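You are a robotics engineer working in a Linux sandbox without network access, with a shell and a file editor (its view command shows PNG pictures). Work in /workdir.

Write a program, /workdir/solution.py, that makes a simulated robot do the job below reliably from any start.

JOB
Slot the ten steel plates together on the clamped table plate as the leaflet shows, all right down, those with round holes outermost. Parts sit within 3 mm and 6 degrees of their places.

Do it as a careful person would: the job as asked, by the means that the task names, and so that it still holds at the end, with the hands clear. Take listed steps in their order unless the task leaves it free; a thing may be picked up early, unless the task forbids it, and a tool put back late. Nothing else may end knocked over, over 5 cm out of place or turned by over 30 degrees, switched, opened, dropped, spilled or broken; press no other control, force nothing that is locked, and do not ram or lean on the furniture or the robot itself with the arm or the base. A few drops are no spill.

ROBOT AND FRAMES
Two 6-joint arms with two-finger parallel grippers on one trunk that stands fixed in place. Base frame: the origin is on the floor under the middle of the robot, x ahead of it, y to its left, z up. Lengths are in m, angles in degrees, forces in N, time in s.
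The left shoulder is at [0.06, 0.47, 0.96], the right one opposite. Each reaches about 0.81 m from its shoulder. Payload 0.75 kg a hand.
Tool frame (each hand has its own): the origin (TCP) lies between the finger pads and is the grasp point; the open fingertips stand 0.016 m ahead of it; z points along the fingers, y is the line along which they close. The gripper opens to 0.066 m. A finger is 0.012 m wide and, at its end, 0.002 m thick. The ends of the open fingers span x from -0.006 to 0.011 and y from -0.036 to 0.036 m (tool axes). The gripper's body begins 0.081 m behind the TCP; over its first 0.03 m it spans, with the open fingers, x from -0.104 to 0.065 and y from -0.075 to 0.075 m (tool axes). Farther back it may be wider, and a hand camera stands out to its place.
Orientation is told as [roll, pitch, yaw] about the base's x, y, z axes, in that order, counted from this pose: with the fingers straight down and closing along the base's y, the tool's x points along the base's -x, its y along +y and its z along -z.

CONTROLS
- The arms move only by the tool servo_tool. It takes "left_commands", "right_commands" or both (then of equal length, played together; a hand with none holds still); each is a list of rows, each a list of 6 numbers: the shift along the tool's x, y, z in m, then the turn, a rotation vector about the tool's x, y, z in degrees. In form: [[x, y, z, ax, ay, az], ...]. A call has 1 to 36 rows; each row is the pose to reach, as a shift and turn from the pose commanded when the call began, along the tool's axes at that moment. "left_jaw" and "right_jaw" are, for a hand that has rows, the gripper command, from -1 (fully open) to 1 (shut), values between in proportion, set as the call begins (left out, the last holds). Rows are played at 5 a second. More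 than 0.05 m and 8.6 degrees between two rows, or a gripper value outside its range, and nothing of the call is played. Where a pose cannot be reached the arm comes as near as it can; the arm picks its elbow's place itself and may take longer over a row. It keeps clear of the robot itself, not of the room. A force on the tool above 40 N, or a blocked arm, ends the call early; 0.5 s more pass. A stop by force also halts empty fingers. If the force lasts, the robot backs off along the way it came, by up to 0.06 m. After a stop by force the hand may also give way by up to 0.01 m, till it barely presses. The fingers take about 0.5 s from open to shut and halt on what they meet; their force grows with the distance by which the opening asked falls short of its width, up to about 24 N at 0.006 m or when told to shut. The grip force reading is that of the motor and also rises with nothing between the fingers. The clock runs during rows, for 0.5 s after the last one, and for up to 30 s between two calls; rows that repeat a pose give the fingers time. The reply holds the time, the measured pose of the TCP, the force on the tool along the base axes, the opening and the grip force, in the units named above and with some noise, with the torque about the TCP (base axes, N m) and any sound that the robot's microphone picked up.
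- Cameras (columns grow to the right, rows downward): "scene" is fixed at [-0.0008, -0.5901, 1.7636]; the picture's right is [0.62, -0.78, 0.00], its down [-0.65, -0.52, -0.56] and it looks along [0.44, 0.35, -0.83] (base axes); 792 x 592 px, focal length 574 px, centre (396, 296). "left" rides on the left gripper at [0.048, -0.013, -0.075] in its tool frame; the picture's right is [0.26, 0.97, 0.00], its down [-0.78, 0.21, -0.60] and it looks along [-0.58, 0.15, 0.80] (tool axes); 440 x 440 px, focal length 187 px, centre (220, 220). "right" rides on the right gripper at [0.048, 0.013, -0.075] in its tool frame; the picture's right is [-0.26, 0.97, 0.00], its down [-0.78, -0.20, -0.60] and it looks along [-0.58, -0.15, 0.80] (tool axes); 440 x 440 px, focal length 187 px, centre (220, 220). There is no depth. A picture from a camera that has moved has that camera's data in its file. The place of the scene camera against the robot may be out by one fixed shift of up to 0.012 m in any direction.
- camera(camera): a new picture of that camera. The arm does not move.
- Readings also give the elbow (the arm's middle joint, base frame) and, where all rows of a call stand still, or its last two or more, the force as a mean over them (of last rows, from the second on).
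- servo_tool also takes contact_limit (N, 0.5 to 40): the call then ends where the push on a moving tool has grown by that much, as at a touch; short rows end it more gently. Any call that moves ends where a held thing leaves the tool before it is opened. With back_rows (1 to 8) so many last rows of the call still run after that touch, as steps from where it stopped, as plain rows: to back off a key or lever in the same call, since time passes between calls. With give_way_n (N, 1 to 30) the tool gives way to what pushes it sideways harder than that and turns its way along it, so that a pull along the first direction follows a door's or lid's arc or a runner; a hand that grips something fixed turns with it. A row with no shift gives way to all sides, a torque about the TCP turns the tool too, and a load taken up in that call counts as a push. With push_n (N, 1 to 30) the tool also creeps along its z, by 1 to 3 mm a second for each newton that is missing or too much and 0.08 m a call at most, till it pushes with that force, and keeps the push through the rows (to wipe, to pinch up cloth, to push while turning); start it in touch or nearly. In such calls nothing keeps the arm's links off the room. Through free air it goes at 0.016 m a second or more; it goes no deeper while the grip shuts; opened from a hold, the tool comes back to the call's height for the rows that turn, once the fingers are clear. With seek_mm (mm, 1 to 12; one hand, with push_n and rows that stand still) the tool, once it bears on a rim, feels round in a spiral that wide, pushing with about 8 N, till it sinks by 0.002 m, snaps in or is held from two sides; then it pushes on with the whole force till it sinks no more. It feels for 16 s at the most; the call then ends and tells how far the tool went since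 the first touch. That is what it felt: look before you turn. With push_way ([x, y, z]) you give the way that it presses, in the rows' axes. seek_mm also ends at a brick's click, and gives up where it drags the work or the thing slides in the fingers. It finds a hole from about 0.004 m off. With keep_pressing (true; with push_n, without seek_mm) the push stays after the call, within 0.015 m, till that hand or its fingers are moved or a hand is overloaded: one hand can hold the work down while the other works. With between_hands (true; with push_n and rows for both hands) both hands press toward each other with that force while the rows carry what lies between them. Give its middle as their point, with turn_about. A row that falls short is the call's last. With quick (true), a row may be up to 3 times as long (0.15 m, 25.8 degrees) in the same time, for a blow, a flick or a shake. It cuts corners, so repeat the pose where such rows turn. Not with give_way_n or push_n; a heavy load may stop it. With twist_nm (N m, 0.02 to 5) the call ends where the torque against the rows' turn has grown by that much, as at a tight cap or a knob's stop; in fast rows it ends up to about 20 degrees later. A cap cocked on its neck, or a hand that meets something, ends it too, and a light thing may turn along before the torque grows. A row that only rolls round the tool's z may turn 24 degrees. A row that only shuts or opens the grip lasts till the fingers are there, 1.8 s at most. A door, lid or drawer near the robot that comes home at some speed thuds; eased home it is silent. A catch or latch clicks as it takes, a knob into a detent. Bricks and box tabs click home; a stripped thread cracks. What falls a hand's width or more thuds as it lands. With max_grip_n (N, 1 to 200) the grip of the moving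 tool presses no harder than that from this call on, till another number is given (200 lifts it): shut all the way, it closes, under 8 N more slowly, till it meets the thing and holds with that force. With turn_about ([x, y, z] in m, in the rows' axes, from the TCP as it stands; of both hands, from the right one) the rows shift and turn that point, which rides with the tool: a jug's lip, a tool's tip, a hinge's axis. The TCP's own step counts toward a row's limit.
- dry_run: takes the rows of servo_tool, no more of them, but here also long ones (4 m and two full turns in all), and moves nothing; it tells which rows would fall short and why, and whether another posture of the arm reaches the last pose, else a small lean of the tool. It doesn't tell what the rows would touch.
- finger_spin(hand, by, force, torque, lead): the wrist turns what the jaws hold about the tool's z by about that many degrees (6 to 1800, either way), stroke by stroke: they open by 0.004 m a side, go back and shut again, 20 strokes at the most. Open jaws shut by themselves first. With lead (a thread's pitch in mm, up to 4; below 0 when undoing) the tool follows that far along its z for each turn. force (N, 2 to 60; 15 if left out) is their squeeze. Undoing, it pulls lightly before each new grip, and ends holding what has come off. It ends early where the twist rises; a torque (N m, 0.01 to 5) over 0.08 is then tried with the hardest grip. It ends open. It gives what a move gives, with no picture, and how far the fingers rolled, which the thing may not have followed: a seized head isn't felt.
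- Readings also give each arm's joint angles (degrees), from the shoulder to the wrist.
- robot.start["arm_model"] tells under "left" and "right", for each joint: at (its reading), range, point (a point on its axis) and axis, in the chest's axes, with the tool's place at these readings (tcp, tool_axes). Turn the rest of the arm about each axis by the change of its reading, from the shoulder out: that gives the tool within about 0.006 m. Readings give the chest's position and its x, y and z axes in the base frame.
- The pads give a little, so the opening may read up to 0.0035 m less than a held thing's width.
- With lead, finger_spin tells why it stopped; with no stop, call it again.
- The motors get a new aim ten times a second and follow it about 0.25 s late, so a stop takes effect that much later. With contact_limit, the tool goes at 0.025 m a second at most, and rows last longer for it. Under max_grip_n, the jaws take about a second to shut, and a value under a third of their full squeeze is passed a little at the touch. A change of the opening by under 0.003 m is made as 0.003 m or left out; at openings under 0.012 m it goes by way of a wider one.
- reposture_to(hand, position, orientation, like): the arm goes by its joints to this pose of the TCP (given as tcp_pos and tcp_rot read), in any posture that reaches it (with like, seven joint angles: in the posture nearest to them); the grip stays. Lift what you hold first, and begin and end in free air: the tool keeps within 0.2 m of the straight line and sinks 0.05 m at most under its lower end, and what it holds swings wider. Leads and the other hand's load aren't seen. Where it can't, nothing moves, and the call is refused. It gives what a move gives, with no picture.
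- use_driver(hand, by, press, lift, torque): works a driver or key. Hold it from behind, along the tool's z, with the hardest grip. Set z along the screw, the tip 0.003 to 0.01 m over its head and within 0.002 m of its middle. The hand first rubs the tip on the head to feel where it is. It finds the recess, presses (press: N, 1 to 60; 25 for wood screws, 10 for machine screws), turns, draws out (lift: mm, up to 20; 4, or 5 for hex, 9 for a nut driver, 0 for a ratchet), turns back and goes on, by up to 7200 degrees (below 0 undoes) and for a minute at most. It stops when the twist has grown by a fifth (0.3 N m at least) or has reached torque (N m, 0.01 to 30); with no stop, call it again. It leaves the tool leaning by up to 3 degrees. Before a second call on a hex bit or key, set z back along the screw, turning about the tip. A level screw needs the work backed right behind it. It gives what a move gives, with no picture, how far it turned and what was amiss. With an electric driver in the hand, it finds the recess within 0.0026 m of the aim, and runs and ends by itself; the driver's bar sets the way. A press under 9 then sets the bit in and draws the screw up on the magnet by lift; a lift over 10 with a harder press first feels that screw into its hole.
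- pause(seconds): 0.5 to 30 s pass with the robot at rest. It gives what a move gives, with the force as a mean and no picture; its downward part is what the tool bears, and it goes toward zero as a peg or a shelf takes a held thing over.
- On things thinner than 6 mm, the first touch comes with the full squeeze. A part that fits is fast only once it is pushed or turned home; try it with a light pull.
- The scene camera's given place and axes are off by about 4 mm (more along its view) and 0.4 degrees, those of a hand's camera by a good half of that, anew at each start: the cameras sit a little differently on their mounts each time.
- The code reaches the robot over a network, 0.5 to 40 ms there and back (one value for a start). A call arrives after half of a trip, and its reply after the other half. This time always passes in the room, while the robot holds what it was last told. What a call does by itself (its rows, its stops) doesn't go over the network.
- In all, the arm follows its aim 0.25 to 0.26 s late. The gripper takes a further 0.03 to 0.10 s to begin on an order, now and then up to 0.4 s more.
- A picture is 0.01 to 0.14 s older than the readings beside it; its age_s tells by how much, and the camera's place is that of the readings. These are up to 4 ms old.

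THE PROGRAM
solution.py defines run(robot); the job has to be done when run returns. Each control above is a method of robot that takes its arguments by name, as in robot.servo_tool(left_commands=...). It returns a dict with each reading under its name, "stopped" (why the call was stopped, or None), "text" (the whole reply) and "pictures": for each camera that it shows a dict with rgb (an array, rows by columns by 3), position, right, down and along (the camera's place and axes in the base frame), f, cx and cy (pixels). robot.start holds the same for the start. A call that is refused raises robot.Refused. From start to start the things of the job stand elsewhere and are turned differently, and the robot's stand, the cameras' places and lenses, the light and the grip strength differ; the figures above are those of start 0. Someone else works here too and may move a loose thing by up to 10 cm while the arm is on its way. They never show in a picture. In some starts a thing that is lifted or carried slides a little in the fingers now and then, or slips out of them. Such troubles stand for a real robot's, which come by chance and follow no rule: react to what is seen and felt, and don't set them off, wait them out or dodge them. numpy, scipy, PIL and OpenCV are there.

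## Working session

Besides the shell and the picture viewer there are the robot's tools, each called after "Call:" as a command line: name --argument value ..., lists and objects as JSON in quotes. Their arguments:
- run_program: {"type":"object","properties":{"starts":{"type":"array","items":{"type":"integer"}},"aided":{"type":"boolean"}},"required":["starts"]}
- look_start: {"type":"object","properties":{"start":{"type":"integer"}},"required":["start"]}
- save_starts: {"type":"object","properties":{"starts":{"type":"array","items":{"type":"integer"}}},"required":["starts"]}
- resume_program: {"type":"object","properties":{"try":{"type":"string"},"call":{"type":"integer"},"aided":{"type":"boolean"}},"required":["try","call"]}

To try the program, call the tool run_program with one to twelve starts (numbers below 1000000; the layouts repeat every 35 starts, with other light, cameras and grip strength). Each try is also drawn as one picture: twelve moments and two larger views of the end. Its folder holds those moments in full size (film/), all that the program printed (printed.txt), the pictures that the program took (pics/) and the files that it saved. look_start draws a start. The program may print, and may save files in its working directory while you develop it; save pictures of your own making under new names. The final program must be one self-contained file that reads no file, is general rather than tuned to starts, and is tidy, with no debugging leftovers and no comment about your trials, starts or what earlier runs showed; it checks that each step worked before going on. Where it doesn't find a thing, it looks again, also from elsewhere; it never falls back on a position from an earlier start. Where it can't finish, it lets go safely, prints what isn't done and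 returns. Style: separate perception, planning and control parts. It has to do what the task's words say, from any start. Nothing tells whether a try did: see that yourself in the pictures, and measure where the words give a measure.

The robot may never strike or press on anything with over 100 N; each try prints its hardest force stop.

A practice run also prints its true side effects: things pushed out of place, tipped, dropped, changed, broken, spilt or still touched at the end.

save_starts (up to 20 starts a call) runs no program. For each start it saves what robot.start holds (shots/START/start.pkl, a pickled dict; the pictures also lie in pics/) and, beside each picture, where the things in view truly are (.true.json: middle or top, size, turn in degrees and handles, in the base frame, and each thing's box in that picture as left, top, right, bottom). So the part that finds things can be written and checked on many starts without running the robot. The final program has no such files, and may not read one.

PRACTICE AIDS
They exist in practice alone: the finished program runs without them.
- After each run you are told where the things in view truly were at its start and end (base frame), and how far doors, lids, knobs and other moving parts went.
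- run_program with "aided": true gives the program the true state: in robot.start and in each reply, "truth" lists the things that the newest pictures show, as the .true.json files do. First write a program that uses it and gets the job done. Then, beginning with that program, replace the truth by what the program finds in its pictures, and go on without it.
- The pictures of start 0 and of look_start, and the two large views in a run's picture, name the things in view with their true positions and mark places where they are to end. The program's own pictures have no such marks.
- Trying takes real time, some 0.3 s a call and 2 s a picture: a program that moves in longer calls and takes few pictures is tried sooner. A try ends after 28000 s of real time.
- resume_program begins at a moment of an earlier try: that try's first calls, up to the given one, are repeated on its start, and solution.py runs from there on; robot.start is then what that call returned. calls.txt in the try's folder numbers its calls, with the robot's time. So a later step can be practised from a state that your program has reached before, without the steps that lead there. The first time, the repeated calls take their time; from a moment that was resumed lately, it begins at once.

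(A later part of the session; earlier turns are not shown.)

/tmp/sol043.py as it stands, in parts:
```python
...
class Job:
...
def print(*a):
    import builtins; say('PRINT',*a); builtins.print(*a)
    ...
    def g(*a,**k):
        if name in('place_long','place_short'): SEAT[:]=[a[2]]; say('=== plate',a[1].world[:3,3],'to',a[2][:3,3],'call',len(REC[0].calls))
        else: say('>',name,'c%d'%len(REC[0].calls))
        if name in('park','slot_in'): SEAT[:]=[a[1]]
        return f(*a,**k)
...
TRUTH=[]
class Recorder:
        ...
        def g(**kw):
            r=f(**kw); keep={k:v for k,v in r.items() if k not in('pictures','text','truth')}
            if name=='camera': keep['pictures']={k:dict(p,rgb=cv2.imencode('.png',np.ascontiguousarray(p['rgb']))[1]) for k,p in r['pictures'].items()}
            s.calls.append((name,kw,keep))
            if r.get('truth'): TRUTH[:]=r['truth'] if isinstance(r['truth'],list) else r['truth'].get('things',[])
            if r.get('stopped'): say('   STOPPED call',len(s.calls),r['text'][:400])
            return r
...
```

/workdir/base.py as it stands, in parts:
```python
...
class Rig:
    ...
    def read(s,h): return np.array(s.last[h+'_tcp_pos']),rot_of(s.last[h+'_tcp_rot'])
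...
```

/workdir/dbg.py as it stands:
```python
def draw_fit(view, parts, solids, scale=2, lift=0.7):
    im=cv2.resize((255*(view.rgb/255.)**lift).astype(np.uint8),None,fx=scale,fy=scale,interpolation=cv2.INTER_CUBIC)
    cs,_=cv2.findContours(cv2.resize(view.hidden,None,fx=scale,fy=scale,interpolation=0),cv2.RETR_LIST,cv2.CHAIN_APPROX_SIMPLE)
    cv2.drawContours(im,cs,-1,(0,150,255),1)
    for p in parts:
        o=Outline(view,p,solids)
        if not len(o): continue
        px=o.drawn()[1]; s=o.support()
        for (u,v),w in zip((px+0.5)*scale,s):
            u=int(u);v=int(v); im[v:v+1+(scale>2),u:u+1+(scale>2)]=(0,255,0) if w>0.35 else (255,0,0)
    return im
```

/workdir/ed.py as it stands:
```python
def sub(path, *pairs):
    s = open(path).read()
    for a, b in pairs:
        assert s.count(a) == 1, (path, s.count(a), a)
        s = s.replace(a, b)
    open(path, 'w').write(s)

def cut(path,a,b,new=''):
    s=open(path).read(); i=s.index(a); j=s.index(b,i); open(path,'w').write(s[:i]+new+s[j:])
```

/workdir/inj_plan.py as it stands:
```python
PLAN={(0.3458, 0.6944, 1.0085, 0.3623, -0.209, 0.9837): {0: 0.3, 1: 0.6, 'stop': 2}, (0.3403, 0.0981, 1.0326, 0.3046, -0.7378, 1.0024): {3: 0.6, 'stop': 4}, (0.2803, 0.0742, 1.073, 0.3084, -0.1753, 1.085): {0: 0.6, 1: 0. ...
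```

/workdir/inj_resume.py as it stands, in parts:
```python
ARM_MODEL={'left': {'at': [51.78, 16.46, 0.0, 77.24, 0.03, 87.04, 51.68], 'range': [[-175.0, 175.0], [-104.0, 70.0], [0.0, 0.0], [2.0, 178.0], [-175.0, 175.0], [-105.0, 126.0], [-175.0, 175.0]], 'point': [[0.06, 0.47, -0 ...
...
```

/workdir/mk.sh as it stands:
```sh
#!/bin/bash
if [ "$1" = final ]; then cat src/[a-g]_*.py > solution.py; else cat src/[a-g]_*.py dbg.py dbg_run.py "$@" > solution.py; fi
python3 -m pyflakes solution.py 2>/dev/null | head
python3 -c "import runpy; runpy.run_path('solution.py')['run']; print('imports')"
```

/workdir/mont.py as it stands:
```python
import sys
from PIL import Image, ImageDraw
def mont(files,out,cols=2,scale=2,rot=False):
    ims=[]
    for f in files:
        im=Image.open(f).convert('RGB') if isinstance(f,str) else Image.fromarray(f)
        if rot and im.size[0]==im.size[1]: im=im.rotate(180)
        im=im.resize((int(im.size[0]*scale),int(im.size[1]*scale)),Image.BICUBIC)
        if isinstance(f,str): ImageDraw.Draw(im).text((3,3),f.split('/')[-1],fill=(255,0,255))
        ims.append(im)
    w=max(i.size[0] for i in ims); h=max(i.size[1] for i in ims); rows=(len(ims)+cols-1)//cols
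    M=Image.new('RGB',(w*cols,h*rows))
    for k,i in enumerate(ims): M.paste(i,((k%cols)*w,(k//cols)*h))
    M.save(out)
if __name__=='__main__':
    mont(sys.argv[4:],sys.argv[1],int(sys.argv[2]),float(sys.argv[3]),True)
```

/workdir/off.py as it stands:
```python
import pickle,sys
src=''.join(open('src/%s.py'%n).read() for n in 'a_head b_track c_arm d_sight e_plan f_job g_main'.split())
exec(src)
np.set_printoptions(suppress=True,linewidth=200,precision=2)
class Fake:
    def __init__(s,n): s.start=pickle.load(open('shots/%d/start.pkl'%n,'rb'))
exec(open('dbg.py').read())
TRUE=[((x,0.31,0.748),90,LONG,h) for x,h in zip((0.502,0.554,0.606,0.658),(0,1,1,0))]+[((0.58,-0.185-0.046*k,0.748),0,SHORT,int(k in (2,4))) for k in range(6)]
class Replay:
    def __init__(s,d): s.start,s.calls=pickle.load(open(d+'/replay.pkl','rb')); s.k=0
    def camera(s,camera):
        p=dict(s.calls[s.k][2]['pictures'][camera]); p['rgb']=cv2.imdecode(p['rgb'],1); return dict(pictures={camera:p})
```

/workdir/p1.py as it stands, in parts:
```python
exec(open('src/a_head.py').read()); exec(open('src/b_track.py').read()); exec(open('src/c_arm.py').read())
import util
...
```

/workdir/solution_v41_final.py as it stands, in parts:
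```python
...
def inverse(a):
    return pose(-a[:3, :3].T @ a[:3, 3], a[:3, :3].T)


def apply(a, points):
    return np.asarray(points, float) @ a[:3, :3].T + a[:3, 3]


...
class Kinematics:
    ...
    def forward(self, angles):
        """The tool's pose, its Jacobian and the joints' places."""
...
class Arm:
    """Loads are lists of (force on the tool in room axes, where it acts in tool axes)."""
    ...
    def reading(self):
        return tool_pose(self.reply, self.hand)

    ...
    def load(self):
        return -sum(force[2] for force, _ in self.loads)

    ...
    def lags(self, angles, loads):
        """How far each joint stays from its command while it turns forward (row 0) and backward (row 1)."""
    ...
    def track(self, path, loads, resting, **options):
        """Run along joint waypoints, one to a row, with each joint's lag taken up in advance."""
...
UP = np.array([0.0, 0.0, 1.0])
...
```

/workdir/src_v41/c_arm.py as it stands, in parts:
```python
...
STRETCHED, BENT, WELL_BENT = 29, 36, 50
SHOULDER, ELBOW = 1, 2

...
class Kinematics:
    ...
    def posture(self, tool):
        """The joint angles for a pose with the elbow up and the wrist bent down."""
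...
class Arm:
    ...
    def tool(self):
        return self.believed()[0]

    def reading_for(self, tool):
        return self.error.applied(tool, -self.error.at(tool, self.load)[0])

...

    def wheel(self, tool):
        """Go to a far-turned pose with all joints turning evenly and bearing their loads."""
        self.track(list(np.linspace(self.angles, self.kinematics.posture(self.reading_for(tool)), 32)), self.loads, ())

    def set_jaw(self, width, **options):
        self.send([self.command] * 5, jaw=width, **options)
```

```bash
cd /workdir; cat > t42.py <<'E'
exec(open('off.py').read())
import glob
A={h:Arm(Fake(0),h) for h in('left','right')}
for d in sys.argv[1:]:
    D=pickle.load(open('runs/%s/data.pkl'%d,'rb'))
    ws=[e for e in D if len(e['path'])==32 and abs(e['path'][0][3]-e['path'][-1][3])>0.5]
    for e in ws:
        print(d,e['hand'],np.degrees(e['path'][0]).round(),np.degrees(e['path'][-1]).round())
        for k in range(0,32,4):
            T=A[e['hand']].kinematics.forward(e['path'][k])[0]
            print('  ',k,T[:3,3].round(3),'g in tool',(-T[2,:3]).round(2))
E
python3 t42.py 044_start7 045_start118 046_start10 038_start105; for r in 044_start7 045_start118 046_start10 038_start105 041_start4 041_start10 044_start22; do echo $r; grep -A12 "> turn_over" runs/$r/log.txt | grep "plate moved" | head -1 | cut -c1-80; done
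```

```text
044_start7 left [ 33.  26.  63.  -1.  93. -59.] [  49.   13.  132. -128.   67. -119.]
   0 [0.47 0.21 1.01] g in tool [-0.03  0.    1.  ]
   4 [0.47 0.26 0.99] g in tool [-0.31 -0.04  0.95]
   8 [0.48 0.29 0.98] g in tool [-0.57  0.01  0.82]
   12 [0.48 0.32 0.99] g in tool [-0.75  0.16  0.64]
   16 [0.49 0.33 1.  ] g in tool [-0.81  0.38  0.43]
   20 [0.5  0.32 1.01] g in tool [-0.74  0.63  0.24]
   24 [0.49 0.3  1.01] g in tool [-0.53  0.84  0.09]
   28 [0.48 0.26 1.01] g in tool [-0.23  0.97  0.01]
045_start118 left [ 28.  18.  75.   7.  78. 147.] [  53.   17.  121. -107.   73.   50.]
   0 [0.47 0.22 1.01] g in tool [-0.19 -0.02  0.98]
   4 [0.47 0.25 0.98] g in tool [0.06 0.14 0.99]
   8 [0.46 0.28 0.97] g in tool [0.34 0.16 0.93]
   12 [0.46 0.3  0.96] g in tool [0.59 0.03 0.81]
   16 [0.47 0.31 0.97] g in tool [ 0.74 -0.21  0.65]
   20 [0.47 0.31 0.98] g in tool [ 0.73 -0.5   0.46]
   24 [0.47 0.3  0.99] g in tool [ 0.56 -0.78  0.28]
   28 [0.47 0.27 1.  ] g in tool [ 0.26 -0.96  0.13]
046_start10 left [ 34.  25.  64.  -3.  91. -62.] [  50.   13.  130. -129.   67. -119.]
   0 [0.47 0.21 1.01] g in tool [-0.05 -0.03  1.  ]
   4 [0.47 0.25 0.99] g in tool [-0.33 -0.05  0.94]
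   8 [0.48 0.29 0.98] g in tool [-0.59  0.02  0.81]
   12 [0.49 0.31 0.99] g in tool [-0.76  0.18  0.62]
   16 [0.5  0.32 1.  ] g in tool [-0.82  0.4   0.42]
   20 [0.5  0.31 1.01] g in tool [-0.73  0.64  0.22]
   24 [0.49 0.28 1.02] g in tool [-0.52  0.85  0.07]
   28 [0.48 0.25 1.01] g in tool [-0.22  0.98 -0.01]
038_start105 left [ 32.  25.  66.  -2.  91. -56.] [  52.   16.  125. -117.   68.   56.]
   0 [0.47 0.23 1.  ] g in tool [-0.04  0.01  1.  ]
   4 [0.47 0.26 0.98] g in tool [-0.26 -0.15  0.95]
   8 [0.47 0.29 0.97] g in tool [-0.38 -0.38  0.85]
   12 [0.48 0.31 0.98] g in tool [-0.4  -0.61  0.69]
   16 [0.48 0.32 0.98] g in tool [-0.34 -0.79  0.5 ]
   20 [0.49 0.31 0.99] g in tool [-0.24 -0.91  0.32]
   24 [0.49 0.29 1.  ] g in tool [-0.14 -0.98  0.17]
   28 [0.48 0.25 1.  ] g in tool [-0.06 -1.    0.06]
044_start7
      plate moved [-1.8  1.1 -7.7  0.1 -0.1 -1.3] sup [0.7] off [ -0.3  45.6 132
045_start118
      plate moved [-5.4  5.   2.2  2.3  0.7 -2.5] sup [0.69] off [ -5.6  49.2 14
046_start10
      plate moved [ 6.3  0.3 -3.5 -0.7  1.6 -0.9] sup [0.66] off [  7.1  -4.6 13
038_start105
      plate moved [ 8.3 -0.2 -4.7  2.7 -4.1  2.9] sup [0.71] off [  8.4  -4.5 13
041_start4
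      plate moved [ -0.4   3.4 -11.7   2.6  -0.2   2.9] sup [0.74] off [ -0.9  4
041_start10
      plate moved [-1.4  0.4 -6.1  1.1  1.  -1.2] sup [0.7] off [ -1.   45.  135
044_start22
      plate moved [ 9.4 -5.9 -0.8  1.9  0.7 -1.6] sup [0.71] off [ 11.6  40.  14
```

```bash
cd /workdir; head -1 inj_resume.py > armmodel.py; cat > exp11.py <<'E'

def run(robot):
    robot=Recorder(robot); REC.append(robot)
    robot.start=dict(robot.start); robot.start.setdefault('arm_model',ARM_MODEL)
    a=Arm(robot,'left'); a.loads=[(-3.8*UP,np.array((0,0,0.014)))]; a.opening=0
    a.command=a.kinematics.forward(a.angles-a.lags(a.angles,a.loads).mean(0))[0]
    print(np.degrees(a.angles).round(),a.width)
    path=list(np.linspace(a.angles,np.radians([50,13,130,-129,67,-119]),32))
    if LEVEL:
        for q,nxt in zip(path[-2::-1],path[:0:-1]):
            q[5]=nxt[5]; g=a.kinematics.forward(q)[0][2,:2]
            if np.hypot(*g)>0.2: q[5]=np.clip(q[5]+SIGN*np.arctan(g[0]/g[1]),-2.95,2.95)
        path=list(np.linspace(a.angles,path[0],16))+path
    for k in range(0,len(path),STEP):
        try: a.track(path[k:k+STEP],a.loads,())
        except Trouble as t: print(str(t)[:100]); break
        robot.camera(camera='left'); robot.camera(camera='scene')
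        t=[t for t in TRUTH if 'centre' in t and t['centre'][2]>0.85 and 'long' in t['name']]
        print(k,(-a.reading[2,:3]).round(2),a.width,[(apply(inverse(a.reading),x['centre']).round(3)*1000,x['tilt']) for x in t])
E
echo "LEVEL=False;SIGN=1;STEP=3" > o.py; ./mk.sh armmodel.py o.py exp11.py; cat > t43.py <<'E'
exec(open('off.py').read())
a=Arm(Fake(0),'left')
for SIGN in (1,-1):
    path=list(np.linspace(np.radians([34,25,64,-3,91,-62]),np.radians([50,13,130,-129,67,-119]),32))
    for q,nxt in zip(path[-2::-1],path[:0:-1]):
        q[5]=nxt[5]; g=a.kinematics.forward(q)[0][2,:2]
        if np.hypot(*g)>0.2: q[5]=np.clip(q[5]+SIGN*np.arctan(g[0]/g[1]),-2.95,2.95)
    print(SIGN,np.degrees([q[5] for q in path]).round(),np.array([a.kinematics.forward(q)[0][2,0] for q in path]))
E
python3 t43.py
```

```text
imports
1 [-169. -169. -169. -169. -168. -167. -167. -166. -165. -164. -163. -162. -161. -160. -159. -157. -156. -154. -152. -150. -148. -146. -143. -141. -138. -136. -133. -130. -127. -124. -121. -119.] [ 0.01  0.01  0.   -0.   -0.   -0.   -0.   -0.   -0.   -0.   -0.   -0.   -0.   -0.   -0.   -0.   -0.   -0.   -0.   -0.   -0.   -0.   -0.   -0.   -0.   -0.    0.    0.    0.    0.    0.   -0.02]
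-1 [ -30.  -30.  -30.  -30.  -99.  -44. -106.  -46.  -16.   -1.  -82. -123.  -53. -107.  -43. -101.  -39.  -97.  -36.  -94.  -32.    0.   17.   27.  -57.   -8.   18.  -57.  -94. -110. -117. -119.] [ 0.03  0.07  0.12  0.17  0.31  0.33  0.41  0.46  0.3   0.18  0.68  0.47  0.74  0.65  0.77  0.73  0.81  0.78  0.85  0.8   0.88  0.55  0.33  0.21  0.99  0.79  0.48  0.95  0.55  0.24  0.07 -0.02]
```

Call:
resume_program --try "048_start212" --call 256 --aided true

```text
start 212: the program ran to its end; ended at 520 s after 13 calls; force stops 0; side effects: none; picture: runs/049_start212/film.png
truly, at the start (base frame, m): long holed plate middle [0.606, 0.31, 0.77], turned -90.0 degrees; long plain rib middle [0.502, 0.31, 0.77], turned -90.0 degrees; long plain rib middle [0.658, 0.31, 0.77], turned -90.0 degrees; long holed plate middle [0.554, 0.31, 0.77], turned -90.0 degrees; short holed plate middle [0.58, -0.277, 0.773], turned 0.0 degrees; short plain rib middle [0.58, -0.185, 0.773], turned 0.0 degrees; short plain rib middle [0.58, -0.231, 0.773], turned 0.0 degrees; short plain rib middle [0.58, -0.323, 0.773], turned 0.0 degrees; short plain rib middle [0.58, -0.415, 0.773], turned 0.0 degrees; short holed plate middle [0.58, -0.369, 0.773], turned 0.0 degrees
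truly, at the end (base frame, m): long holed plate middle [0.655, 0.006, 0.776], turned -90.0 degrees; long plain rib middle [0.555, 0.006, 0.776], turned -90.0 degrees; long plain rib middle [0.605, 0.006, 0.776], turned -90.0 degrees; long holed plate middle [0.609, 0.353, 0.745], turned -164.0 degrees; short holed plate middle [0.58, -0.277, 0.773], turned 0.0 degrees; short plain rib middle [0.58, -0.185, 0.773], turned 0.0 degrees; short plain rib middle [0.58, -0.231, 0.773], turned 0.0 degrees; short plain rib middle [0.58, -0.323, 0.773], turned 0.0 degrees; short plain rib middle [0.58, -0.415, 0.773], turned 0.0 degrees; short holed plate middle [0.58, -0.369, 0.773], turned 0.0 degrees; red tray middle [0.48, 0.67, 0.752], turned -90.0 degrees
[ 37.  19.  75.  -9.  77. -53.] 0.0497
0 [-0.19 -0.24  0.95] 0.0497 [(array([10.,  2., 16.]), 102)]
3 [-0.42 -0.21  0.88] 0.0497 [(array([10.,  1., 16.]), 101)]
6 [-0.61 -0.12  0.78] 0.0497 [(array([ 9.,  1., 17.]), 96)]
9 [-0.75  0.02  0.66] 0.0497 [(array([ 8.,  1., 17.]), 89)]
the left arm was stopped: stopped in row 4 (left hand): the held thing left the tool; the commanded
```

```bash
cd /workdir; echo "LEVEL=True;SIGN=1;STEP=4" > o.py; ./mk.sh armmodel.py o.py exp11.py; P=runs/049_start212/pics; python3 mont.py v/a.png 4 0.9 $(ls $P/*left.png | tail -4)
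```

```text
imports
```

Call:
resume_program --try "048_start212" --call 256 --aided true

```text
start 212: the program ran to its end; ended at 539 s after 36 calls; force stops 0; side effects: slot long is still touched; picture: runs/050_start212/film.png
truly, at the start (base frame, m): long holed plate middle [0.606, 0.31, 0.77], turned -90.0 degrees; long plain rib middle [0.502, 0.31, 0.77], turned -90.0 degrees; long plain rib middle [0.658, 0.31, 0.77], turned -90.0 degrees; long holed plate middle [0.554, 0.31, 0.77], turned -90.0 degrees; short holed plate middle [0.58, -0.277, 0.773], turned 0.0 degrees; short plain rib middle [0.58, -0.185, 0.773], turned 0.0 degrees; short plain rib middle [0.58, -0.231, 0.773], turned 0.0 degrees; short plain rib middle [0.58, -0.323, 0.773], turned 0.0 degrees; short plain rib middle [0.58, -0.415, 0.773], turned 0.0 degrees; short holed plate middle [0.58, -0.369, 0.773], turned 0.0 degrees
truly, at the end (base frame, m): long holed plate middle [0.655, 0.006, 0.776], turned -90.0 degrees; long plain rib middle [0.555, 0.006, 0.776], turned -90.0 degrees; long plain rib middle [0.605, 0.006, 0.776], turned -90.0 degrees; long holed plate middle [0.473, 0.21, 0.997], turned 87.0 degrees; short holed plate middle [0.58, -0.277, 0.773], turned 0.0 degrees; short plain rib middle [0.58, -0.185, 0.773], turned 0.0 degrees; short plain rib middle [0.58, -0.231, 0.773], turned 0.0 degrees; short plain rib middle [0.58, -0.323, 0.773], turned 0.0 degrees; short plain rib middle [0.58, -0.415, 0.773], turned 0.0 degrees; short holed plate middle [0.58, -0.369, 0.773], turned 0.0 degrees
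[ 37.  19.  75.  -9.  77. -53.] 0.0497
0 [-0.12 -0.18  0.98] 0.0497 [(array([ 9.,  2., 15.]), 99)]
4 [-0.2  -0.1   0.98] 0.0497 [(array([10.,  3., 15.]), 95)]
8 [-0.22  0.02  0.98] 0.0497 [(array([ 9.,  3., 15.]), 88)]
12 [-0.18  0.13  0.98] 0.0497 [(array([10.,  3., 15.]), 82)]
16 [-0.13  0.34  0.93] 0.0497 [(array([10.,  3., 16.]), 70)]
20 [-0.05  0.57  0.82] 0.0497 [(array([ 9.,  4., 17.]), 54)]
24 [0.02 0.75 0.66] 0.0497 [(array([ 9.,  4., 17.]), 40)]
28 [0.01 0.88 0.47] 0.0497 [(array([ 9.,  6., 17.]), 27)]
32 [0.01 0.96 0.28] 0.0497 [(array([ 7.,  6., 17.]), 15)]
36 [0.01 0.99 0.12] 0.0497 [(array([ 7.,  6., 17.]), 6)]
40 [0.01 1.   0.02] 0.0497 [(array([ 6.,  5., 15.]), 1)]
44 [ 0.02  1.   -0.03] 0.0497 [(array([ 6.,  5., 15.]), 3)]
```

View /workdir/v/a.png

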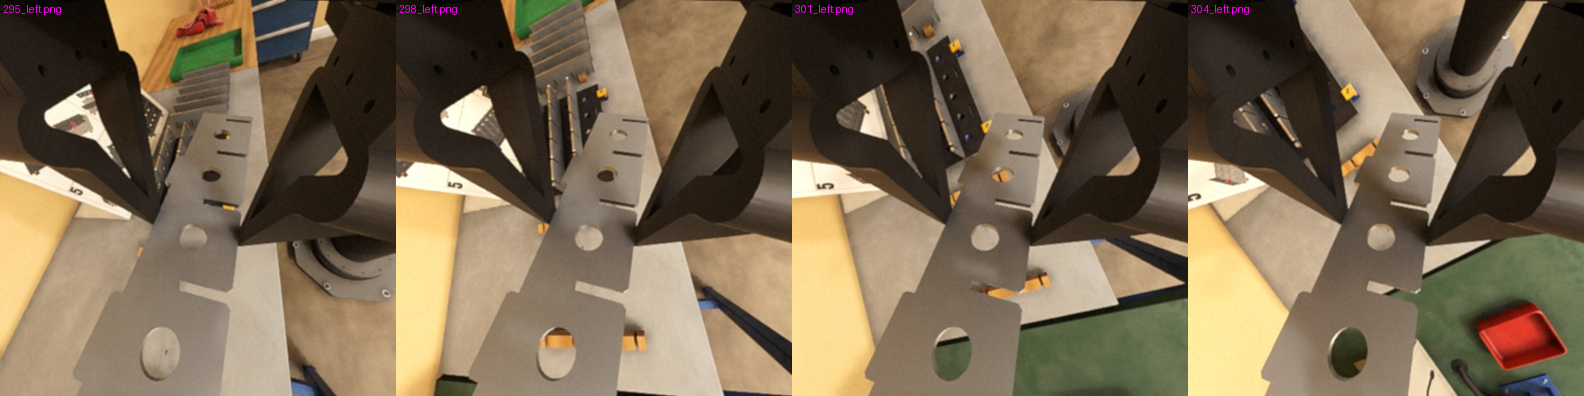

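```bash
cd /workdir; python3 - <<'E'
exec(open('ed.py').read())
cut('src/c_arm.py','    def wheel(self, tool):','    def set_jaw(','''    def wheel(self, tool):
        """Tip the fingers from down to level, or back, by the joints. The hand rolls so that its x stays level."""
        start, goal = self.angles, self.kinematics.posture(self.reading_for(tool))
        path = np.linspace(start, goal, 32)
        downward = path if tool[2, 2] < self.reading[2, 2] else path[::-1]
        for before, angles in zip(downward, downward[1:]):
            angles[ROLL] = before[ROLL]
            along, across = self.kinematics.forward(angles)[0][2, :2]
            angles[ROLL] += along * across / (along ** 2 + across ** 2 + 0.1)
        path[:, ROLL] = np.clip(path[:, ROLL], *0.97 * self.kinematics.limits[ROLL])
        self.track([*np.linspace(start, path[0], 18), *path, *np.linspace(path[-1], goal, 18)], self.loads, ())

''')
sub('src/c_arm.py',("SHOULDER, ELBOW = 1, 2","SHOULDER, ELBOW, ROLL = 1, 2, 5"))
E
cat > t43.py <<'E'
exec(open('off.py').read())
import glob
A={h:Arm(Fake(0),h) for h in('left','right')}
for f in sorted(glob.glob('runs/04[0-6]*/data.pkl')):
    for e in pickle.load(open(f,'rb')):
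        if len(e['path'])==32 and abs(e['path'][0][3]-e['path'][-1][3])>0.9:
          for s,g in ((0,-1),(-1,0)):
            a=A[e['hand']]; K=a.kinematics
            class B(Arm):
                angles=e['path'][s]; reading=K.forward(e['path'][s])[0]
                def track(self,path,*x):
                    P=np.array(path); print(f[5:16],e['hand'][0],np.degrees(P[[0,18,49,-1],5]).round(),'gx %.2f'%max(abs(K.forward(q)[0][2,0]) for q in path),'step %.1f'%np.degrees(np.abs(np.diff(P,axis=0)).max()),'zmin %.2f'%min(K.forward(q)[0][2,3] for q in path),end=' | ' if s==0 else '\n')
            a.__class__=B; a.wheel(K.forward(e['path'][g])[0])
E
python3 t43.py
```

```text
040_start1/ l [81. 90. 55. 55.] gx 0.11 step 9.4 zmin 0.98 | 040_start1/ l [55. 55. 90. 81.] gx 0.11 step 9.4 zmin 0.98
040_start1/ r [ 89. 170.  50.  50.] gx 0.99 step 25.6 zmin 0.93 | 040_start1/ r [ 50.  50. 170.  89.] gx 0.99 step 25.6 zmin 0.93
040_start10 l [82. 96. 54. 54.] gx 0.14 step 10.5 zmin 0.97 | 040_start10 l [54. 54. 96. 82.] gx 0.14 step 10.5 zmin 0.97
040_start2/ l [ 86. 100.  52.  52.] gx 0.14 step 8.3 zmin 0.95 | 040_start2/ l [ 52.  52. 100.  86.] gx 0.14 step 8.3 zmin 0.95
041_start1/ r [149.  98.  49.  49.] gx 0.97 step 25.3 zmin 0.95 | 041_start1/ r [ 49.  49.  98. 149.] gx 0.97 step 25.3 zmin 0.95
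041_start1/ r [151.  94.  49.  49.] gx 0.97 step 25.8 zmin 0.95 | 041_start1/ r [ 49.  49.  94. 151.] gx 0.97 step 25.8 zmin 0.95
041_start10 r [150.  74.  51.  51.] gx 0.97 step 24.3 zmin 0.96 | 041_start10 r [ 51.  51.  74. 150.] gx 0.97 step 24.3 zmin 0.96
041_start17 l [ -26. -170. -128. -128.] gx 0.08 step 8.5 zmin 0.99 | 041_start17 l [-128. -128. -170.  -26.] gx 0.08 step 8.5 zmin 0.99
041_start2/ r [151.  68.  51.  51.] gx 0.98 step 24.7 zmin 0.96 | 041_start2/ r [ 51.  51.  68. 151.] gx 0.98 step 24.7 zmin 0.96
041_start2/ r [150.  69.  52.  52.] gx 0.98 step 25.5 zmin 0.96 | 041_start2/ r [ 52.  52.  69. 150.] gx 0.98 step 25.5 zmin 0.96
041_start4/ r [146.  87.  51.  51.] gx 0.97 step 25.8 zmin 0.96 | 041_start4/ r [ 51.  51.  87. 146.] gx 0.97 step 25.8 zmin 0.96
041_start4/ l [128.  19.  50.  50.] gx 0.24 step 10.1 zmin 0.95 | 041_start4/ l [ 50.  50.  19. 128.] gx 0.24 step 10.1 zmin 0.95
042_start1/ r [149.  99.  49.  49.] gx 0.96 step 25.4 zmin 0.95 | 042_start1/ r [ 49.  49.  99. 149.] gx 0.96 step 25.4 zmin 0.95
042_start2/ r [150.  67.  51.  51.] gx 0.97 step 24.2 zmin 0.96 | 042_start2/ r [ 51.  51.  67. 150.] gx 0.97 step 24.2 zmin 0.96
042_start2/ l [147.  -2.  55.  55.] gx 0.17 step 8.7 zmin 0.95 | 042_start2/ l [ 55.  55.  -2. 147.] gx 0.17 step 8.7 zmin 0.95
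043_start1/ r [150. 100.  50.  50.] gx 0.97 step 24.0 zmin 0.95 | 043_start1/ r [ 50.  50. 100. 150.] gx 0.97 step 24.0 zmin 0.95
043_start5/ l [ -50. -170. -118. -118.] gx 0.06 step 7.0 zmin 0.98 | 043_start5/ l [-118. -118. -170.  -50.] gx 0.06 step 7.0 zmin 0.98
044_start13 l [ -57. -170. -124. -124.] gx 0.05 step 6.6 zmin 0.98 | 044_start13 l [-124. -124. -170.  -57.] gx 0.05 step 6.6 zmin 0.98
044_start22 l [-63.  14.  57.  57.] gx 0.08 step 4.5 zmin 0.99 | 044_start22 l [ 57.  57.  14. -63.] gx 0.08 step 4.5 zmin 0.99
044_start27 r [150.  50.  54.  54.] gx 0.99 step 25.8 zmin 0.95 | 044_start27 r [ 54.  54.  50. 150.] gx 0.99 step 25.8 zmin 0.95
044_start27 l [-26.  22.  62.  62.] gx 0.08 step 4.1 zmin 0.98 | 044_start27 l [ 62.  62.  22. -26.] gx 0.08 step 4.1 zmin 0.98
044_start5/ l [ -51. -170. -119. -119.] gx 0.08 step 7.0 zmin 0.98 | 044_start5/ l [-119. -119. -170.  -51.] gx 0.08 step 7.0 zmin 0.98
044_start7/ l [ -59. -163. -119. -119.] gx 0.03 step 6.1 zmin 0.98 | 044_start7/ l [-119. -119. -163.  -59.] gx 0.03 step 6.1 zmin 0.98
045_start11 l [147.  -1.  50.  50.] gx 0.19 step 8.7 zmin 0.96 | 045_start11 l [ 50.  50.  -1. 147.] gx 0.19 step 8.7 zmin 0.96
046_start10 l [ -62. -170. -119. -119.] gx 0.06 step 6.3 zmin 0.99 | 046_start10 l [-119. -119. -170.  -62.] gx 0.06 step 6.3 zmin 0.99
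046_start25 l [ -49. -170. -129. -129.] gx 0.08 step 7.1 zmin 1.00 | 046_start25 l [-129. -129. -170.  -49.] gx 0.08 step 7.1 zmin 1.00
```

```bash
cd /workdir; python3 t42.py 041_start10 040_start1 | head -40; python3 - <<'E'
import pickle
s=pickle.load(open('/workdir/shots/0/start.pkl','rb'))
print(s['arm_model']['right']['axis'][-1],s['arm_model']['left']['axis'][-1])
E
```

```text
041_start10 right [ 30.  19.  74.   5.  77. 150.] [  54.   19.  119. -106.   75.   51.]
   0 [ 0.47 -0.22  1.01] g in tool [-0.19 -0.02  0.98]
   4 [ 0.47 -0.25  0.98] g in tool [ 0.06 -0.17  0.98]
   8 [ 0.46 -0.27  0.97] g in tool [ 0.35 -0.19  0.92]
   12 [ 0.47 -0.29  0.96] g in tool [ 0.6  -0.06  0.8 ]
   16 [ 0.47 -0.31  0.97] g in tool [0.75 0.18 0.64]
   20 [ 0.47 -0.3   0.98] g in tool [0.75 0.48 0.46]
   24 [ 0.47 -0.29  0.99] g in tool [0.59 0.76 0.28]
   28 [ 0.47 -0.26  1.  ] g in tool [0.29 0.95 0.11]
040_start1 left [ 32.  44.  33.   3. 123.  81.] [  54.   17.  125. -115.   75.   55.]
   0 [0.46 0.21 1.01] g in tool [-0.11 -0.34  0.94]
   4 [0.46 0.24 0.99] g in tool [ 0.13 -0.41  0.9 ]
   8 [0.47 0.27 0.98] g in tool [ 0.34 -0.49  0.8 ]
   12 [0.47 0.29 0.98] g in tool [ 0.5  -0.58  0.64]
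   16 [0.48 0.3  0.99] g in tool [ 0.57 -0.69  0.44]
   20 [0.48 0.3  1.01] g in tool [ 0.54 -0.81  0.24]
   24 [0.48 0.28 1.02] g in tool [ 0.4  -0.91  0.06]
   28 [0.47 0.26 1.01] g in tool [ 0.18 -0.98 -0.04]
040_start1 right [ 30.  53.  29.  10. 125.  89.] [  54.   20.  119. -105.   74.   50.]
   0 [ 0.46 -0.2   0.96] g in tool [-0.18  0.45  0.88]
   4 [ 0.46 -0.22  0.94] g in tool [0.03 0.47 0.88]
   8 [ 0.46 -0.25  0.93] g in tool [0.24 0.51 0.82]
   12 [ 0.47 -0.27  0.94] g in tool [0.4  0.58 0.71]
   16 [ 0.47 -0.29  0.95] g in tool [0.5  0.68 0.54]
   20 [ 0.48 -0.29  0.97] g in tool [0.49 0.79 0.36]
   24 [ 0.48 -0.28  0.98] g in tool [0.38 0.9  0.2 ]
   28 [ 0.48 -0.26  0.99] g in tool [0.18 0.98 0.08]
[-0.025, 0.0272, -0.9993] [0.0084, -0.0099, 0.9999]
```

```bash
cd /workdir; sed -i 's/angles\[ROLL\] += along \* across/angles[ROLL] += self.side * along * across/' src/c_arm.py; python3 t43.py | cut -d'|' -f1; python3 plan.py "{5:{'stop':4},2:{'stop':4}}"; ./mk.sh inj_plan.py inj7.py
```

```text
040_start1/ l [81. 90. 55. 55.] gx 0.11 step 9.4 zmin 0.98 
040_start1/ r [ 89. 108.  50.  50.] gx 0.18 step 7.9 zmin 0.93 
040_start10 l [82. 96. 54. 54.] gx 0.14 step 10.5 zmin 0.97 
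040_start2/ l [ 86. 100.  52.  52.] gx 0.14 step 8.3 zmin 0.95 
041_start1/ r [149.   8.  49.  49.] gx 0.15 step 8.3 zmin 0.95 
041_start1/ r [151.   4.  49.  49.] gx 0.15 step 8.6 zmin 0.95 
041_start10 r [150. -16.  51.  51.] gx 0.19 step 9.8 zmin 0.96 
041_start17 l [ -26. -170. -128. -128.] gx 0.08 step 8.5 zmin 0.99 
041_start2/ r [151. -22.  51.  51.] gx 0.16 step 10.2 zmin 0.96 
041_start2/ r [150. -21.  52.  52.] gx 0.16 step 10.0 zmin 0.96 
041_start4/ r [146.  -3.  51.  51.] gx 0.14 step 8.8 zmin 0.96 
041_start4/ l [128.  19.  50.  50.] gx 0.24 step 10.1 zmin 0.95 
042_start1/ r [149.   9.  49.  49.] gx 0.14 step 8.3 zmin 0.95 
042_start2/ r [150. -23.  51.  51.] gx 0.17 step 10.2 zmin 0.96 
042_start2/ l [147.  -2.  55.  55.] gx 0.17 step 8.7 zmin 0.95 
043_start1/ r [150.  10.  50.  50.] gx 0.15 step 8.2 zmin 0.95 
043_start5/ l [ -50. -170. -118. -118.] gx 0.06 step 7.0 zmin 0.98 
044_start13 l [ -57. -170. -124. -124.] gx 0.05 step 6.6 zmin 0.98 
044_start22 l [-63.  14.  57.  57.] gx 0.08 step 4.5 zmin 0.99 
044_start27 r [150. -40.  54.  54.] gx 0.24 step 11.2 zmin 0.95 
044_start27 l [-26.  22.  62.  62.] gx 0.08 step 4.1 zmin 0.98 
044_start5/ l [ -51. -170. -119. -119.] gx 0.08 step 7.0 zmin 0.98 
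044_start7/ l [ -59. -163. -119. -119.] gx 0.03 step 6.1 zmin 0.98 
045_start11 l [147.  -1.  50.  50.] gx 0.19 step 8.7 zmin 0.96 
046_start10 l [ -62. -170. -119. -119.] gx 0.06 step 6.3 zmin 0.99 
046_start25 l [ -49. -170. -129. -129.] gx 0.08 step 7.1 zmin 1.00 
{(0.2766, 0.0869, 1.0775, 0.3059, -0.7391, 1.0386): {'stop': 4}, (0.325, 0.1419, 1.0483, 0.4081, -0.2367, 1.0284): {'stop': 4}}
imports
```

Call:
run_program --starts '[212,215,250,285]' --aided true

```text
start 212: the program ran to its end; ended at 507 s after 281 calls; force stops 0; side effects: none; picture: runs/051_start212/film.png
truly, at the start (base frame, m): long holed plate middle [0.606, 0.31, 0.77], turned -90.0 degrees; long plain rib middle [0.502, 0.31, 0.77], turned -90.0 degrees; long plain rib middle [0.658, 0.31, 0.77], turned -90.0 degrees; long holed plate middle [0.554, 0.31, 0.77], turned -90.0 degrees; short holed plate middle [0.58, -0.277, 0.773], turned 0.0 degrees; short plain rib middle [0.58, -0.185, 0.773], turned 0.0 degrees; short plain rib middle [0.58, -0.231, 0.773], turned 0.0 degrees; short plain rib middle [0.58, -0.323, 0.773], turned 0.0 degrees; short plain rib middle [0.58, -0.415, 0.773], turned 0.0 degrees; short holed plate middle [0.58, -0.369, 0.773], turned 0.0 degrees
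truly, at the end (base frame, m): long holed plate middle [0.655, 0.006, 0.776], turned -90.0 degrees; long plain rib middle [0.555, 0.006, 0.776], turned -90.0 degrees; long plain rib middle [0.605, 0.006, 0.776], turned -90.0 degrees; long holed plate middle [0.505, 0.006, 0.776], turned -90.0 degrees; short holed plate middle [0.58, -0.277, 0.773], turned 0.0 degrees; short plain rib middle [0.58, -0.185, 0.773], turned 0.0 degrees; short plain rib middle [0.58, -0.231, 0.773], turned 0.0 degrees; short plain rib middle [0.58, -0.323, 0.773], turned 0.0 degrees; short plain rib middle [0.58, -0.415, 0.773], turned 0.0 degrees; short holed plate middle [0.58, -0.369, 0.773], turned 0.0 degrees
Looking again, since the left arm was stopped: stopped in row 8 (left hand): the held thing left the tool; the commanded pose is now the measured one
Not done: 6 plates are not slotted in, and 0 are not right down.

start 215: the program ran to its end; ended at 433 s after 271 calls; force stops 1, the hardest at 40 N; side effects: none; picture: runs/051_start215/film.png
truly, at the start (base frame, m): long holed plate middle [0.606, 0.31, 0.77], turned -90.0 degrees; long plain rib middle [0.502, 0.31, 0.77], turned -90.0 degrees; long plain rib middle [0.658, 0.31, 0.77], turned -90.0 degrees; long holed plate middle [0.554, 0.31, 0.77], turned -90.0 degrees; short holed plate middle [0.58, -0.277, 0.773], turned 0.0 degrees; short plain rib middle [0.58, -0.185, 0.773], turned 0.0 degrees; short plain rib middle [0.58, -0.231, 0.773], turned 0.0 degrees; short plain rib middle [0.58, -0.323, 0.773], turned 0.0 degrees; short plain rib middle [0.58, -0.415, 0.773], turned 0.0 degrees; short holed plate middle [0.58, -0.369, 0.773], turned 0.0 degrees
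truly, at the end (base frame, m): long holed plate middle [0.655, 0.005, 0.776], turned -90.0 degrees; long plain rib middle [0.555, 0.005, 0.776], turned -90.0 degrees; long plain rib middle [0.605, 0.005, 0.776], turned -90.0 degrees; long holed plate middle [0.505, 0.005, 0.776], turned -90.0 degrees; short holed plate middle [0.58, -0.277, 0.773], turned 0.0 degrees; short plain rib middle [0.58, -0.185, 0.773], turned 0.0 degrees; short plain rib middle [0.58, -0.231, 0.773], turned 0.0 degrees; short plain rib middle [0.58, -0.323, 0.773], turned 0.0 degrees; short plain rib middle [0.58, -0.415, 0.773], turned 0.0 degrees; short holed plate middle [0.58, -0.369, 0.773], turned 0.0 degrees
Once more, since the left arm was stopped: stopped in row 9 (left hand): the force on the tool passed its limit at 40 N (the readings are from after the stop); the commanded pose is now the measured one
Not done: 6 plates are not slotted in, and 0 are not right down.

start 250: the program ran to its end; ended at 377 s after 234 calls; force stops 0; side effects: none; picture: runs/051_start250/film.png
truly, at the start (base frame, m): long holed plate middle [0.606, 0.31, 0.77], turned -90.0 degrees; long plain rib middle [0.502, 0.31, 0.77], turned -90.0 degrees; long plain rib middle [0.658, 0.31, 0.77], turned -90.0 degrees; long holed plate middle [0.554, 0.31, 0.77], turned -90.0 degrees; short holed plate middle [0.58, -0.277, 0.773], turned 0.0 degrees; short plain rib middle [0.58, -0.185, 0.773], turned 0.0 degrees; short plain rib middle [0.58, -0.231, 0.773], turned 0.0 degrees; short plain rib middle [0.58, -0.323, 0.773], turned 0.0 degrees; short plain rib middle [0.58, -0.415, 0.773], turned 0.0 degrees; short holed plate middle [0.58, -0.369, 0.773], turned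 0.0 degrees; green tray middle [0.6, -0.625, 0.757], turned -90.0 degrees
truly, at the end (base frame, m): long holed plate middle [0.655, 0.005, 0.776], turned -90.0 degrees; long plain rib middle [0.555, 0.005, 0.776], turned -90.0 degrees; long plain rib middle [0.605, 0.005, 0.776], turned -90.0 degrees; long holed plate middle [0.505, 0.005, 0.776], turned -90.0 degrees; short holed plate middle [0.58, -0.277, 0.773], turned 0.0 degrees; short plain rib middle [0.58, -0.185, 0.773], turned 0.0 degrees; short plain rib middle [0.58, -0.231, 0.773], turned 0.0 degrees; short plain rib middle [0.58, -0.323, 0.773], turned 0.0 degrees; short plain rib middle [0.58, -0.415, 0.773], turned 0.0 degrees; short holed plate middle [0.58, -0.369, 0.773], turned 0.0 degrees
Not done: 6 plates are not slotted in, and 0 are not right down.

start 285: the program ran to its end; ended at 375 s after 225 calls; force stops 0; side effects: none; picture: runs/051_start285/film.png
truly, at the start (base frame, m): long holed plate middle [0.606, 0.31, 0.77], turned -90.0 degrees; long plain rib middle [0.502, 0.31, 0.77], turned -90.0 degrees; long plain rib middle [0.658, 0.31, 0.77], turned -90.0 degrees; long holed plate middle [0.554, 0.31, 0.77], turned -90.0 degrees; short holed plate middle [0.58, -0.277, 0.773], turned 0.0 degrees; short plain rib middle [0.58, -0.185, 0.773], turned 0.0 degrees; short plain rib middle [0.58, -0.231, 0.773], turned 0.0 degrees; short plain rib middle [0.58, -0.323, 0.773], turned 0.0 degrees; short plain rib middle [0.58, -0.415, 0.773], turned 0.0 degrees; short holed plate middle [0.58, -0.369, 0.773], turned 0.0 degrees
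truly, at the end (base frame, m): long holed plate middle [0.655, 0.006, 0.776], turned -90.0 degrees; long plain rib middle [0.555, 0.006, 0.776], turned -90.0 degrees; long plain rib middle [0.605, 0.006, 0.776], turned -90.0 degrees; long holed plate middle [0.505, 0.006, 0.776], turned -90.0 degrees; short holed plate middle [0.58, -0.277, 0.773], turned 0.0 degrees; short plain rib middle [0.58, -0.185, 0.773], turned 0.0 degrees; short plain rib middle [0.58, -0.231, 0.773], turned 0.0 degrees; short plain rib middle [0.58, -0.323, 0.773], turned 0.0 degrees; short plain rib middle [0.58, -0.415, 0.773], turned 0.0 degrees; short holed plate middle [0.58, -0.369, 0.773], turned 0.0 degrees; green tray middle [0.6, -0.625, 0.757], turned -90.0 degrees
Not done: 6 plates are not slotted in, and 0 are not right down.
```

```bash
cd /workdir; grep -B22 -A75 "> shift_grip" runs/051_start215/log.txt | grep -v "surprise\|^left_\|^right_" | sed 's/plate moved \[[^]]*\] sup \[[^]]*\]//' | cut -c1-170
```

```text
> carry c149
   go l [ 0.3  4.6 -5.3  1.7  0.7  0.2] q [ 3. 48. 65. 30. 68. 80.] F [14.8, -0.6, -8.3] w 0.0037
#38 c151 GLANCE [ 2.1 -0.1 -2.1 -0.3 -5.2  0.7] sup 0.62
   go l [ 0.6  1.2 -6.7  0.7  1.1  0.2] q [ 3. 44. 61. 30. 75. 84.] F [-0.2, -1.2, -8.9] w 0.0037
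#39 c153 GLANCE [ 1.8 -0.1 -2.9 -0.2 -6.1  0.2] sup 0.64
   go l [-0.4  0.6 -3.7  0.2  0.4 -0.5] q [ 27.  58.  36.  23.  57. 103.] F [-19.5, 9.4, -4.9] w 0.0037
       off [ 76.   -1.9  75.8 -17.3  -5.7   0.7] tabs [[-3.1, 64.7], [-0.5, 74.3]] ERR [ 0.4 -0.2 -1.3] yaw -0.5 tilt 18.2/18
> set_down c157
   go l [ 0.5  1.  -1.1 -0.2  0.1  0.1] q [25. 65. 35. 33. 55. 95.] F [-12.5, 5.3, -0.4] w 0.0037
       off [ 70.4  -1.4  23.1 -13.9  -0.1   0. ] tabs [[-1.0, 16.7], [-0.9, 16.8]] ERR [ 0.1 -0.6 -0.6] yaw 0.0 tilt 13.9/14
   go l [-2.  -0.2 -6.5  0.   0.4 -0.2] q [25. 65. 38. 35. 54. 94.] F [13.5, -6.0, -1.6] w 0.0037
> creep c161
     nudge [-2.4 -0.2 -6.6 -0.2  0.1 -0.1] F [19.3, -7.7, -0.6]
     nudge [-3.2  1.1 -6.1  0.2  0.9  0.3] F [-10.3, 5.0, -3.7]
     nudge [-1.3  0.3 -0.4  0.3  0.1 -0.5] F [4.7, -2.4, -4.0]
     nudge [-0.5  0.   1.6  0.2 -0.1 -0.4] F [-15.2, 6.9, -2.0]
     nudge [-0.2  0.   1.6  0.1  0.2  0. ] F [-12.9, 6.6, -1.1]
   go l [-2.1  0.6 -1.2  0.1  0.4 -0.1] q [25. 65. 39. 35. 53. 93.] F [-17.1, 7.0, 2.3] w 0.0037
       off [ 70.    6.9   5.8 -13.1  -0.2   0.4] tabs [[7.1, -0.7], [7.8, -0.4]] ERR [ 0.2 -0.  -0.8] yaw 0.4 tilt 13.1/13
> shift_grip c169
> let_go c169
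> stand_up c170
   go l [-0.3  1.9 -3.2  0.7 -0.2 -0.3] q [25. 65. 39. 32. 49. 92.] F [8.3, -3.0, 1.3] w 0.0129
       off [70.   6.1  5.7 -0.7 -0.2  0.7] tabs [[7.4, -0.4], [8.7, -0.2]] ERR [-0.4 -0.1 -0.3] yaw -0.3 tilt 0.8/0
   go l [ 1.7  2.2  0.   0.9 -0.3  0.3] q [17. 65. 39. 37. 62. 91.] F [3.9, -1.4, 1.2] w 0.0197
       off [70.   5.8  5.5 -0.3 -0.1  0.6] tabs [[7.2, -0.6], [8.4, -0.4]] ERR [ 0.  -0.  -0.5] yaw -0.4 tilt 0.4/0
> close_on c177
> slide_home c178
       off [70.4  4.9  5.6 -4.7 -0.2  0.5] tabs [[6.0, -0.7], [6.8, -0.4]] ERR [ 0.3 -0.7 -0.5] yaw 0.5 tilt 4.7/5
   go l [-2.2  0.3  0.1  0.2  0.6 -0.4] q [17. 65. 39. 37. 63. 90.] F [-10.1, 2.2, 1.5] w 0.0037
   go l [ 1.1  4.  -1.   0.5  0.2 -0. ] q [19. 65. 39. 36. 59. 90.] F [14.6, -1.9, 6.5] w 0.0037
   go l [ 2.4  8.9 -1.   0.1  0.8  0.7] q [21. 65. 39. 36. 56. 91.] F [-5.5, 6.5, 6.1] w 0.0037
> creep c183
     nudge [0.1 1.3 0.2 0.1 0.4 0.3] F [1.0, 2.8, 5.7]
     nudge [ 0.5  0.  -0.1 -0.3  0.2  0.2] F [14.8, -2.4, 5.9]
     nudge [ 0.4  0.1 -0.4 -0.3  0.1  0.2] F [-4.9, 4.9, 6.7]
     nudge [ 0.2 -0.2 -0.1  0.1 -0.1 -0.1] F [5.8, 0.2, 5.8]
   go l [ 1.3  4.8 -1.1  0.5  0.2  0.5] q [24. 65. 40. 35. 52. 91.] F [10.7, -1.7, 4.8] w 0.0037
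       off [ 10.3  -2.1   5.6 -14.1  -0.    0.6] tabs [[-2.1, -0.7], [-1.1, -0.7]] ERR [-0.3 -0.7 -0. ] yaw -0.4 tilt 14.1/14
> drag_in c190
> creep c190
     nudge [1.9 9.9 0.3 0.1 1.5 0.6] F [-5.8, 6.3, 6.5]
     nudge [0.7 7.9 0.4 0.2 1.3 0.2] F [-3.7, 6.4, 4.5]
     nudge [-0.4  3.4  0.2 -0.1  0.1 -0.3] F [15.9, -3.1, 6.4]
     nudge [-0.3  3.2  0.1 -0.1  0.5 -0.2] F [14.9, -0.9, 7.8]
     nudge [-2.6 -1.3 -1.   0.7  0.3 -0.6] F [-8.4, 7.3, 3.2]
     nudge [-1.6 -0.9 -0.8  0.3  0.2 -0.2] F [18.6, -3.8, 6.1]
> creep c196
   go l [-0.4 -0.2  0.8  0.1 -0.2 -0.2] q [25. 64. 42. 36. 49. 89.] F [-0.6, -2.1, -3.4] w 0.0037
       off [ -0.3   1.    2.8 -17.   -0.6   0.1] tabs [[0.9, -4.0], [1.3, -3.1]] ERR [-0.4 -0.5 -0.2] yaw 0.2 tilt 17.0/17
> let_go c199
> stand_up c200
   go l [-1.5  1.7 -3.5  0.6  0.3 -0.6] q [25. 64. 42. 34. 44. 88.] F [3.5, -1.9, -1.8] w 0.0126
       off [-0.2  0.3 -0.1  0.1  0.1  0. ] tabs [[2.3, -6.0], [2.3, -6.2]] ERR [-0.2 -0.2 -0.1] yaw 0.0 tilt 0.2/0
> withdraw c203
   go l [ -4.1   1.3 -11.1   0.8   1.1  -0.5] q [25. 61. 42. 31. 48. 90.] F [0.3, -0.8, -6.1] w 0.0167
> straighten c204
   go l [-4.   0.9 -7.6  0.6  0.6 -0.1] q [25. 57. 41. 29. 53. 94.] F [-0.1, 0.7, -5.3] w 0.0167
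=== plate [0.56 0.31 0.74] to [0.51 0.01 0.74] call 208
> reach_for c208
   go l [ 0.7  3.5  1.4  0.9  0.1 -0. ] q [ 5. 39. 82. 33. 61. 76.] F [1.1, 0.0, 3.4] w 0.0197
       off [305.2 -48.7  -5.6  -0.2   0.    0.1] tabs [[-46.8, -11.6], [-46.6, -11.7]] ERR [-0.4  0.2  0.4] yaw 0.1 tilt 0.2/0
   go l [-0.2  1.8  1.2  1.1 -0.1 -0.1] q [ 5. 40. 82. 34. 59. 75.] F [1.2, 0.8, 4.5] w 0.0197
       off [305.1 -48.6  -5.6  -0.2   0.    0. ] tabs [[-46.6, -11.6], [-46.6, -11.6]] ERR [-0.5  0.1  0.4] yaw 0.0 tilt 0.2/0
   go l [-0.6  2.3 -1.3  0.8  0.2  0. ] q [ 5. 43. 83. 35. 57. 73.] F [-3.3, -0.2, 2.5] w 0.0197
> close_on c213
#52 c215 GLANCE [ 0.1 -0.1 -0.   0.   0.  -0.1] sup 0.76
> carry c215
   go l [-1.2  4.2 -5.5  1.5  1.2  0. ] q [ 5. 40. 82. 32. 61. 77.] F [-0.7, 0.5, -9.3] w 0.0037
#53 c217 GLANCE [ 0.4 -0.  -0.3  0.1  0.6  0.2] sup 0.75
   go l [-0.2  3.8 -5.1  1.4  1.1 -0.2] q [ 5. 35. 79. 30. 67. 81.] F [0.1, 0.1, -9.9] w 0.0037
#54 c219 GLANCE [ 0.5 -0.  -0.4  0.1  1.2  0.2] sup 0.72
   go l [-1.1  0.  -3.4 -0.1  0.7  0.1] q [ 42.  40.  71.  21.  40. 114.] F [-9.2, 8.9, -1.8] w 0.0037
       off [  0.2   1.5  80.7 -13.    0.8   0.2] tabs [[1.9, 75.2], [2.2, 73.7]] ERR [-0.4 -0.5  0.2] yaw 0.1 tilt 13.0/13
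> set_down c223
   go l [-1.6 -1.1  1.2 -0.7  0.5 -0.2] q [ 42.  45.  73.  25.  33. 109.] F [1.1, -2.0, -0.1] w 0.0037
       off [ -1.3   1.4  22.8 -13.4   0.8  -0. ] tabs [[2.0, 17.1], [1.9, 15.8]] ERR [ 0.5 -0.  -0.8] yaw -0.1 tilt 13.5/13
   go l [-2.   0.4 -2.4 -0.2  0.5 -0.1] q [ 43.  45.  76.  24.  27. 108.] F [4.5, -2.8, -2.6] w 0.0037
> creep c227
     nudge [-2.   0.7 -2.6 -0.1  0.3  0. ] F [2.0, -1.5, -3.0]
     nudge [-2.1  1.2 -2.4  0.2  0.6  0.1] F [-6.6, 5.5, -4.9]
     nudge [-1.7  0.7 -1.6  0.1  0.3  0. ] F [-4.6, 4.3, -2.8]
     nudge [ 0.4 -0.9  0.5 -0.1 -0.   0.3] F [-5.2, 6.1, -3.4]
     nudge [ 0.9 -1.5  1.4 -0.1 -0.4  0.1] F [0.7, -0.8, -2.9]
```

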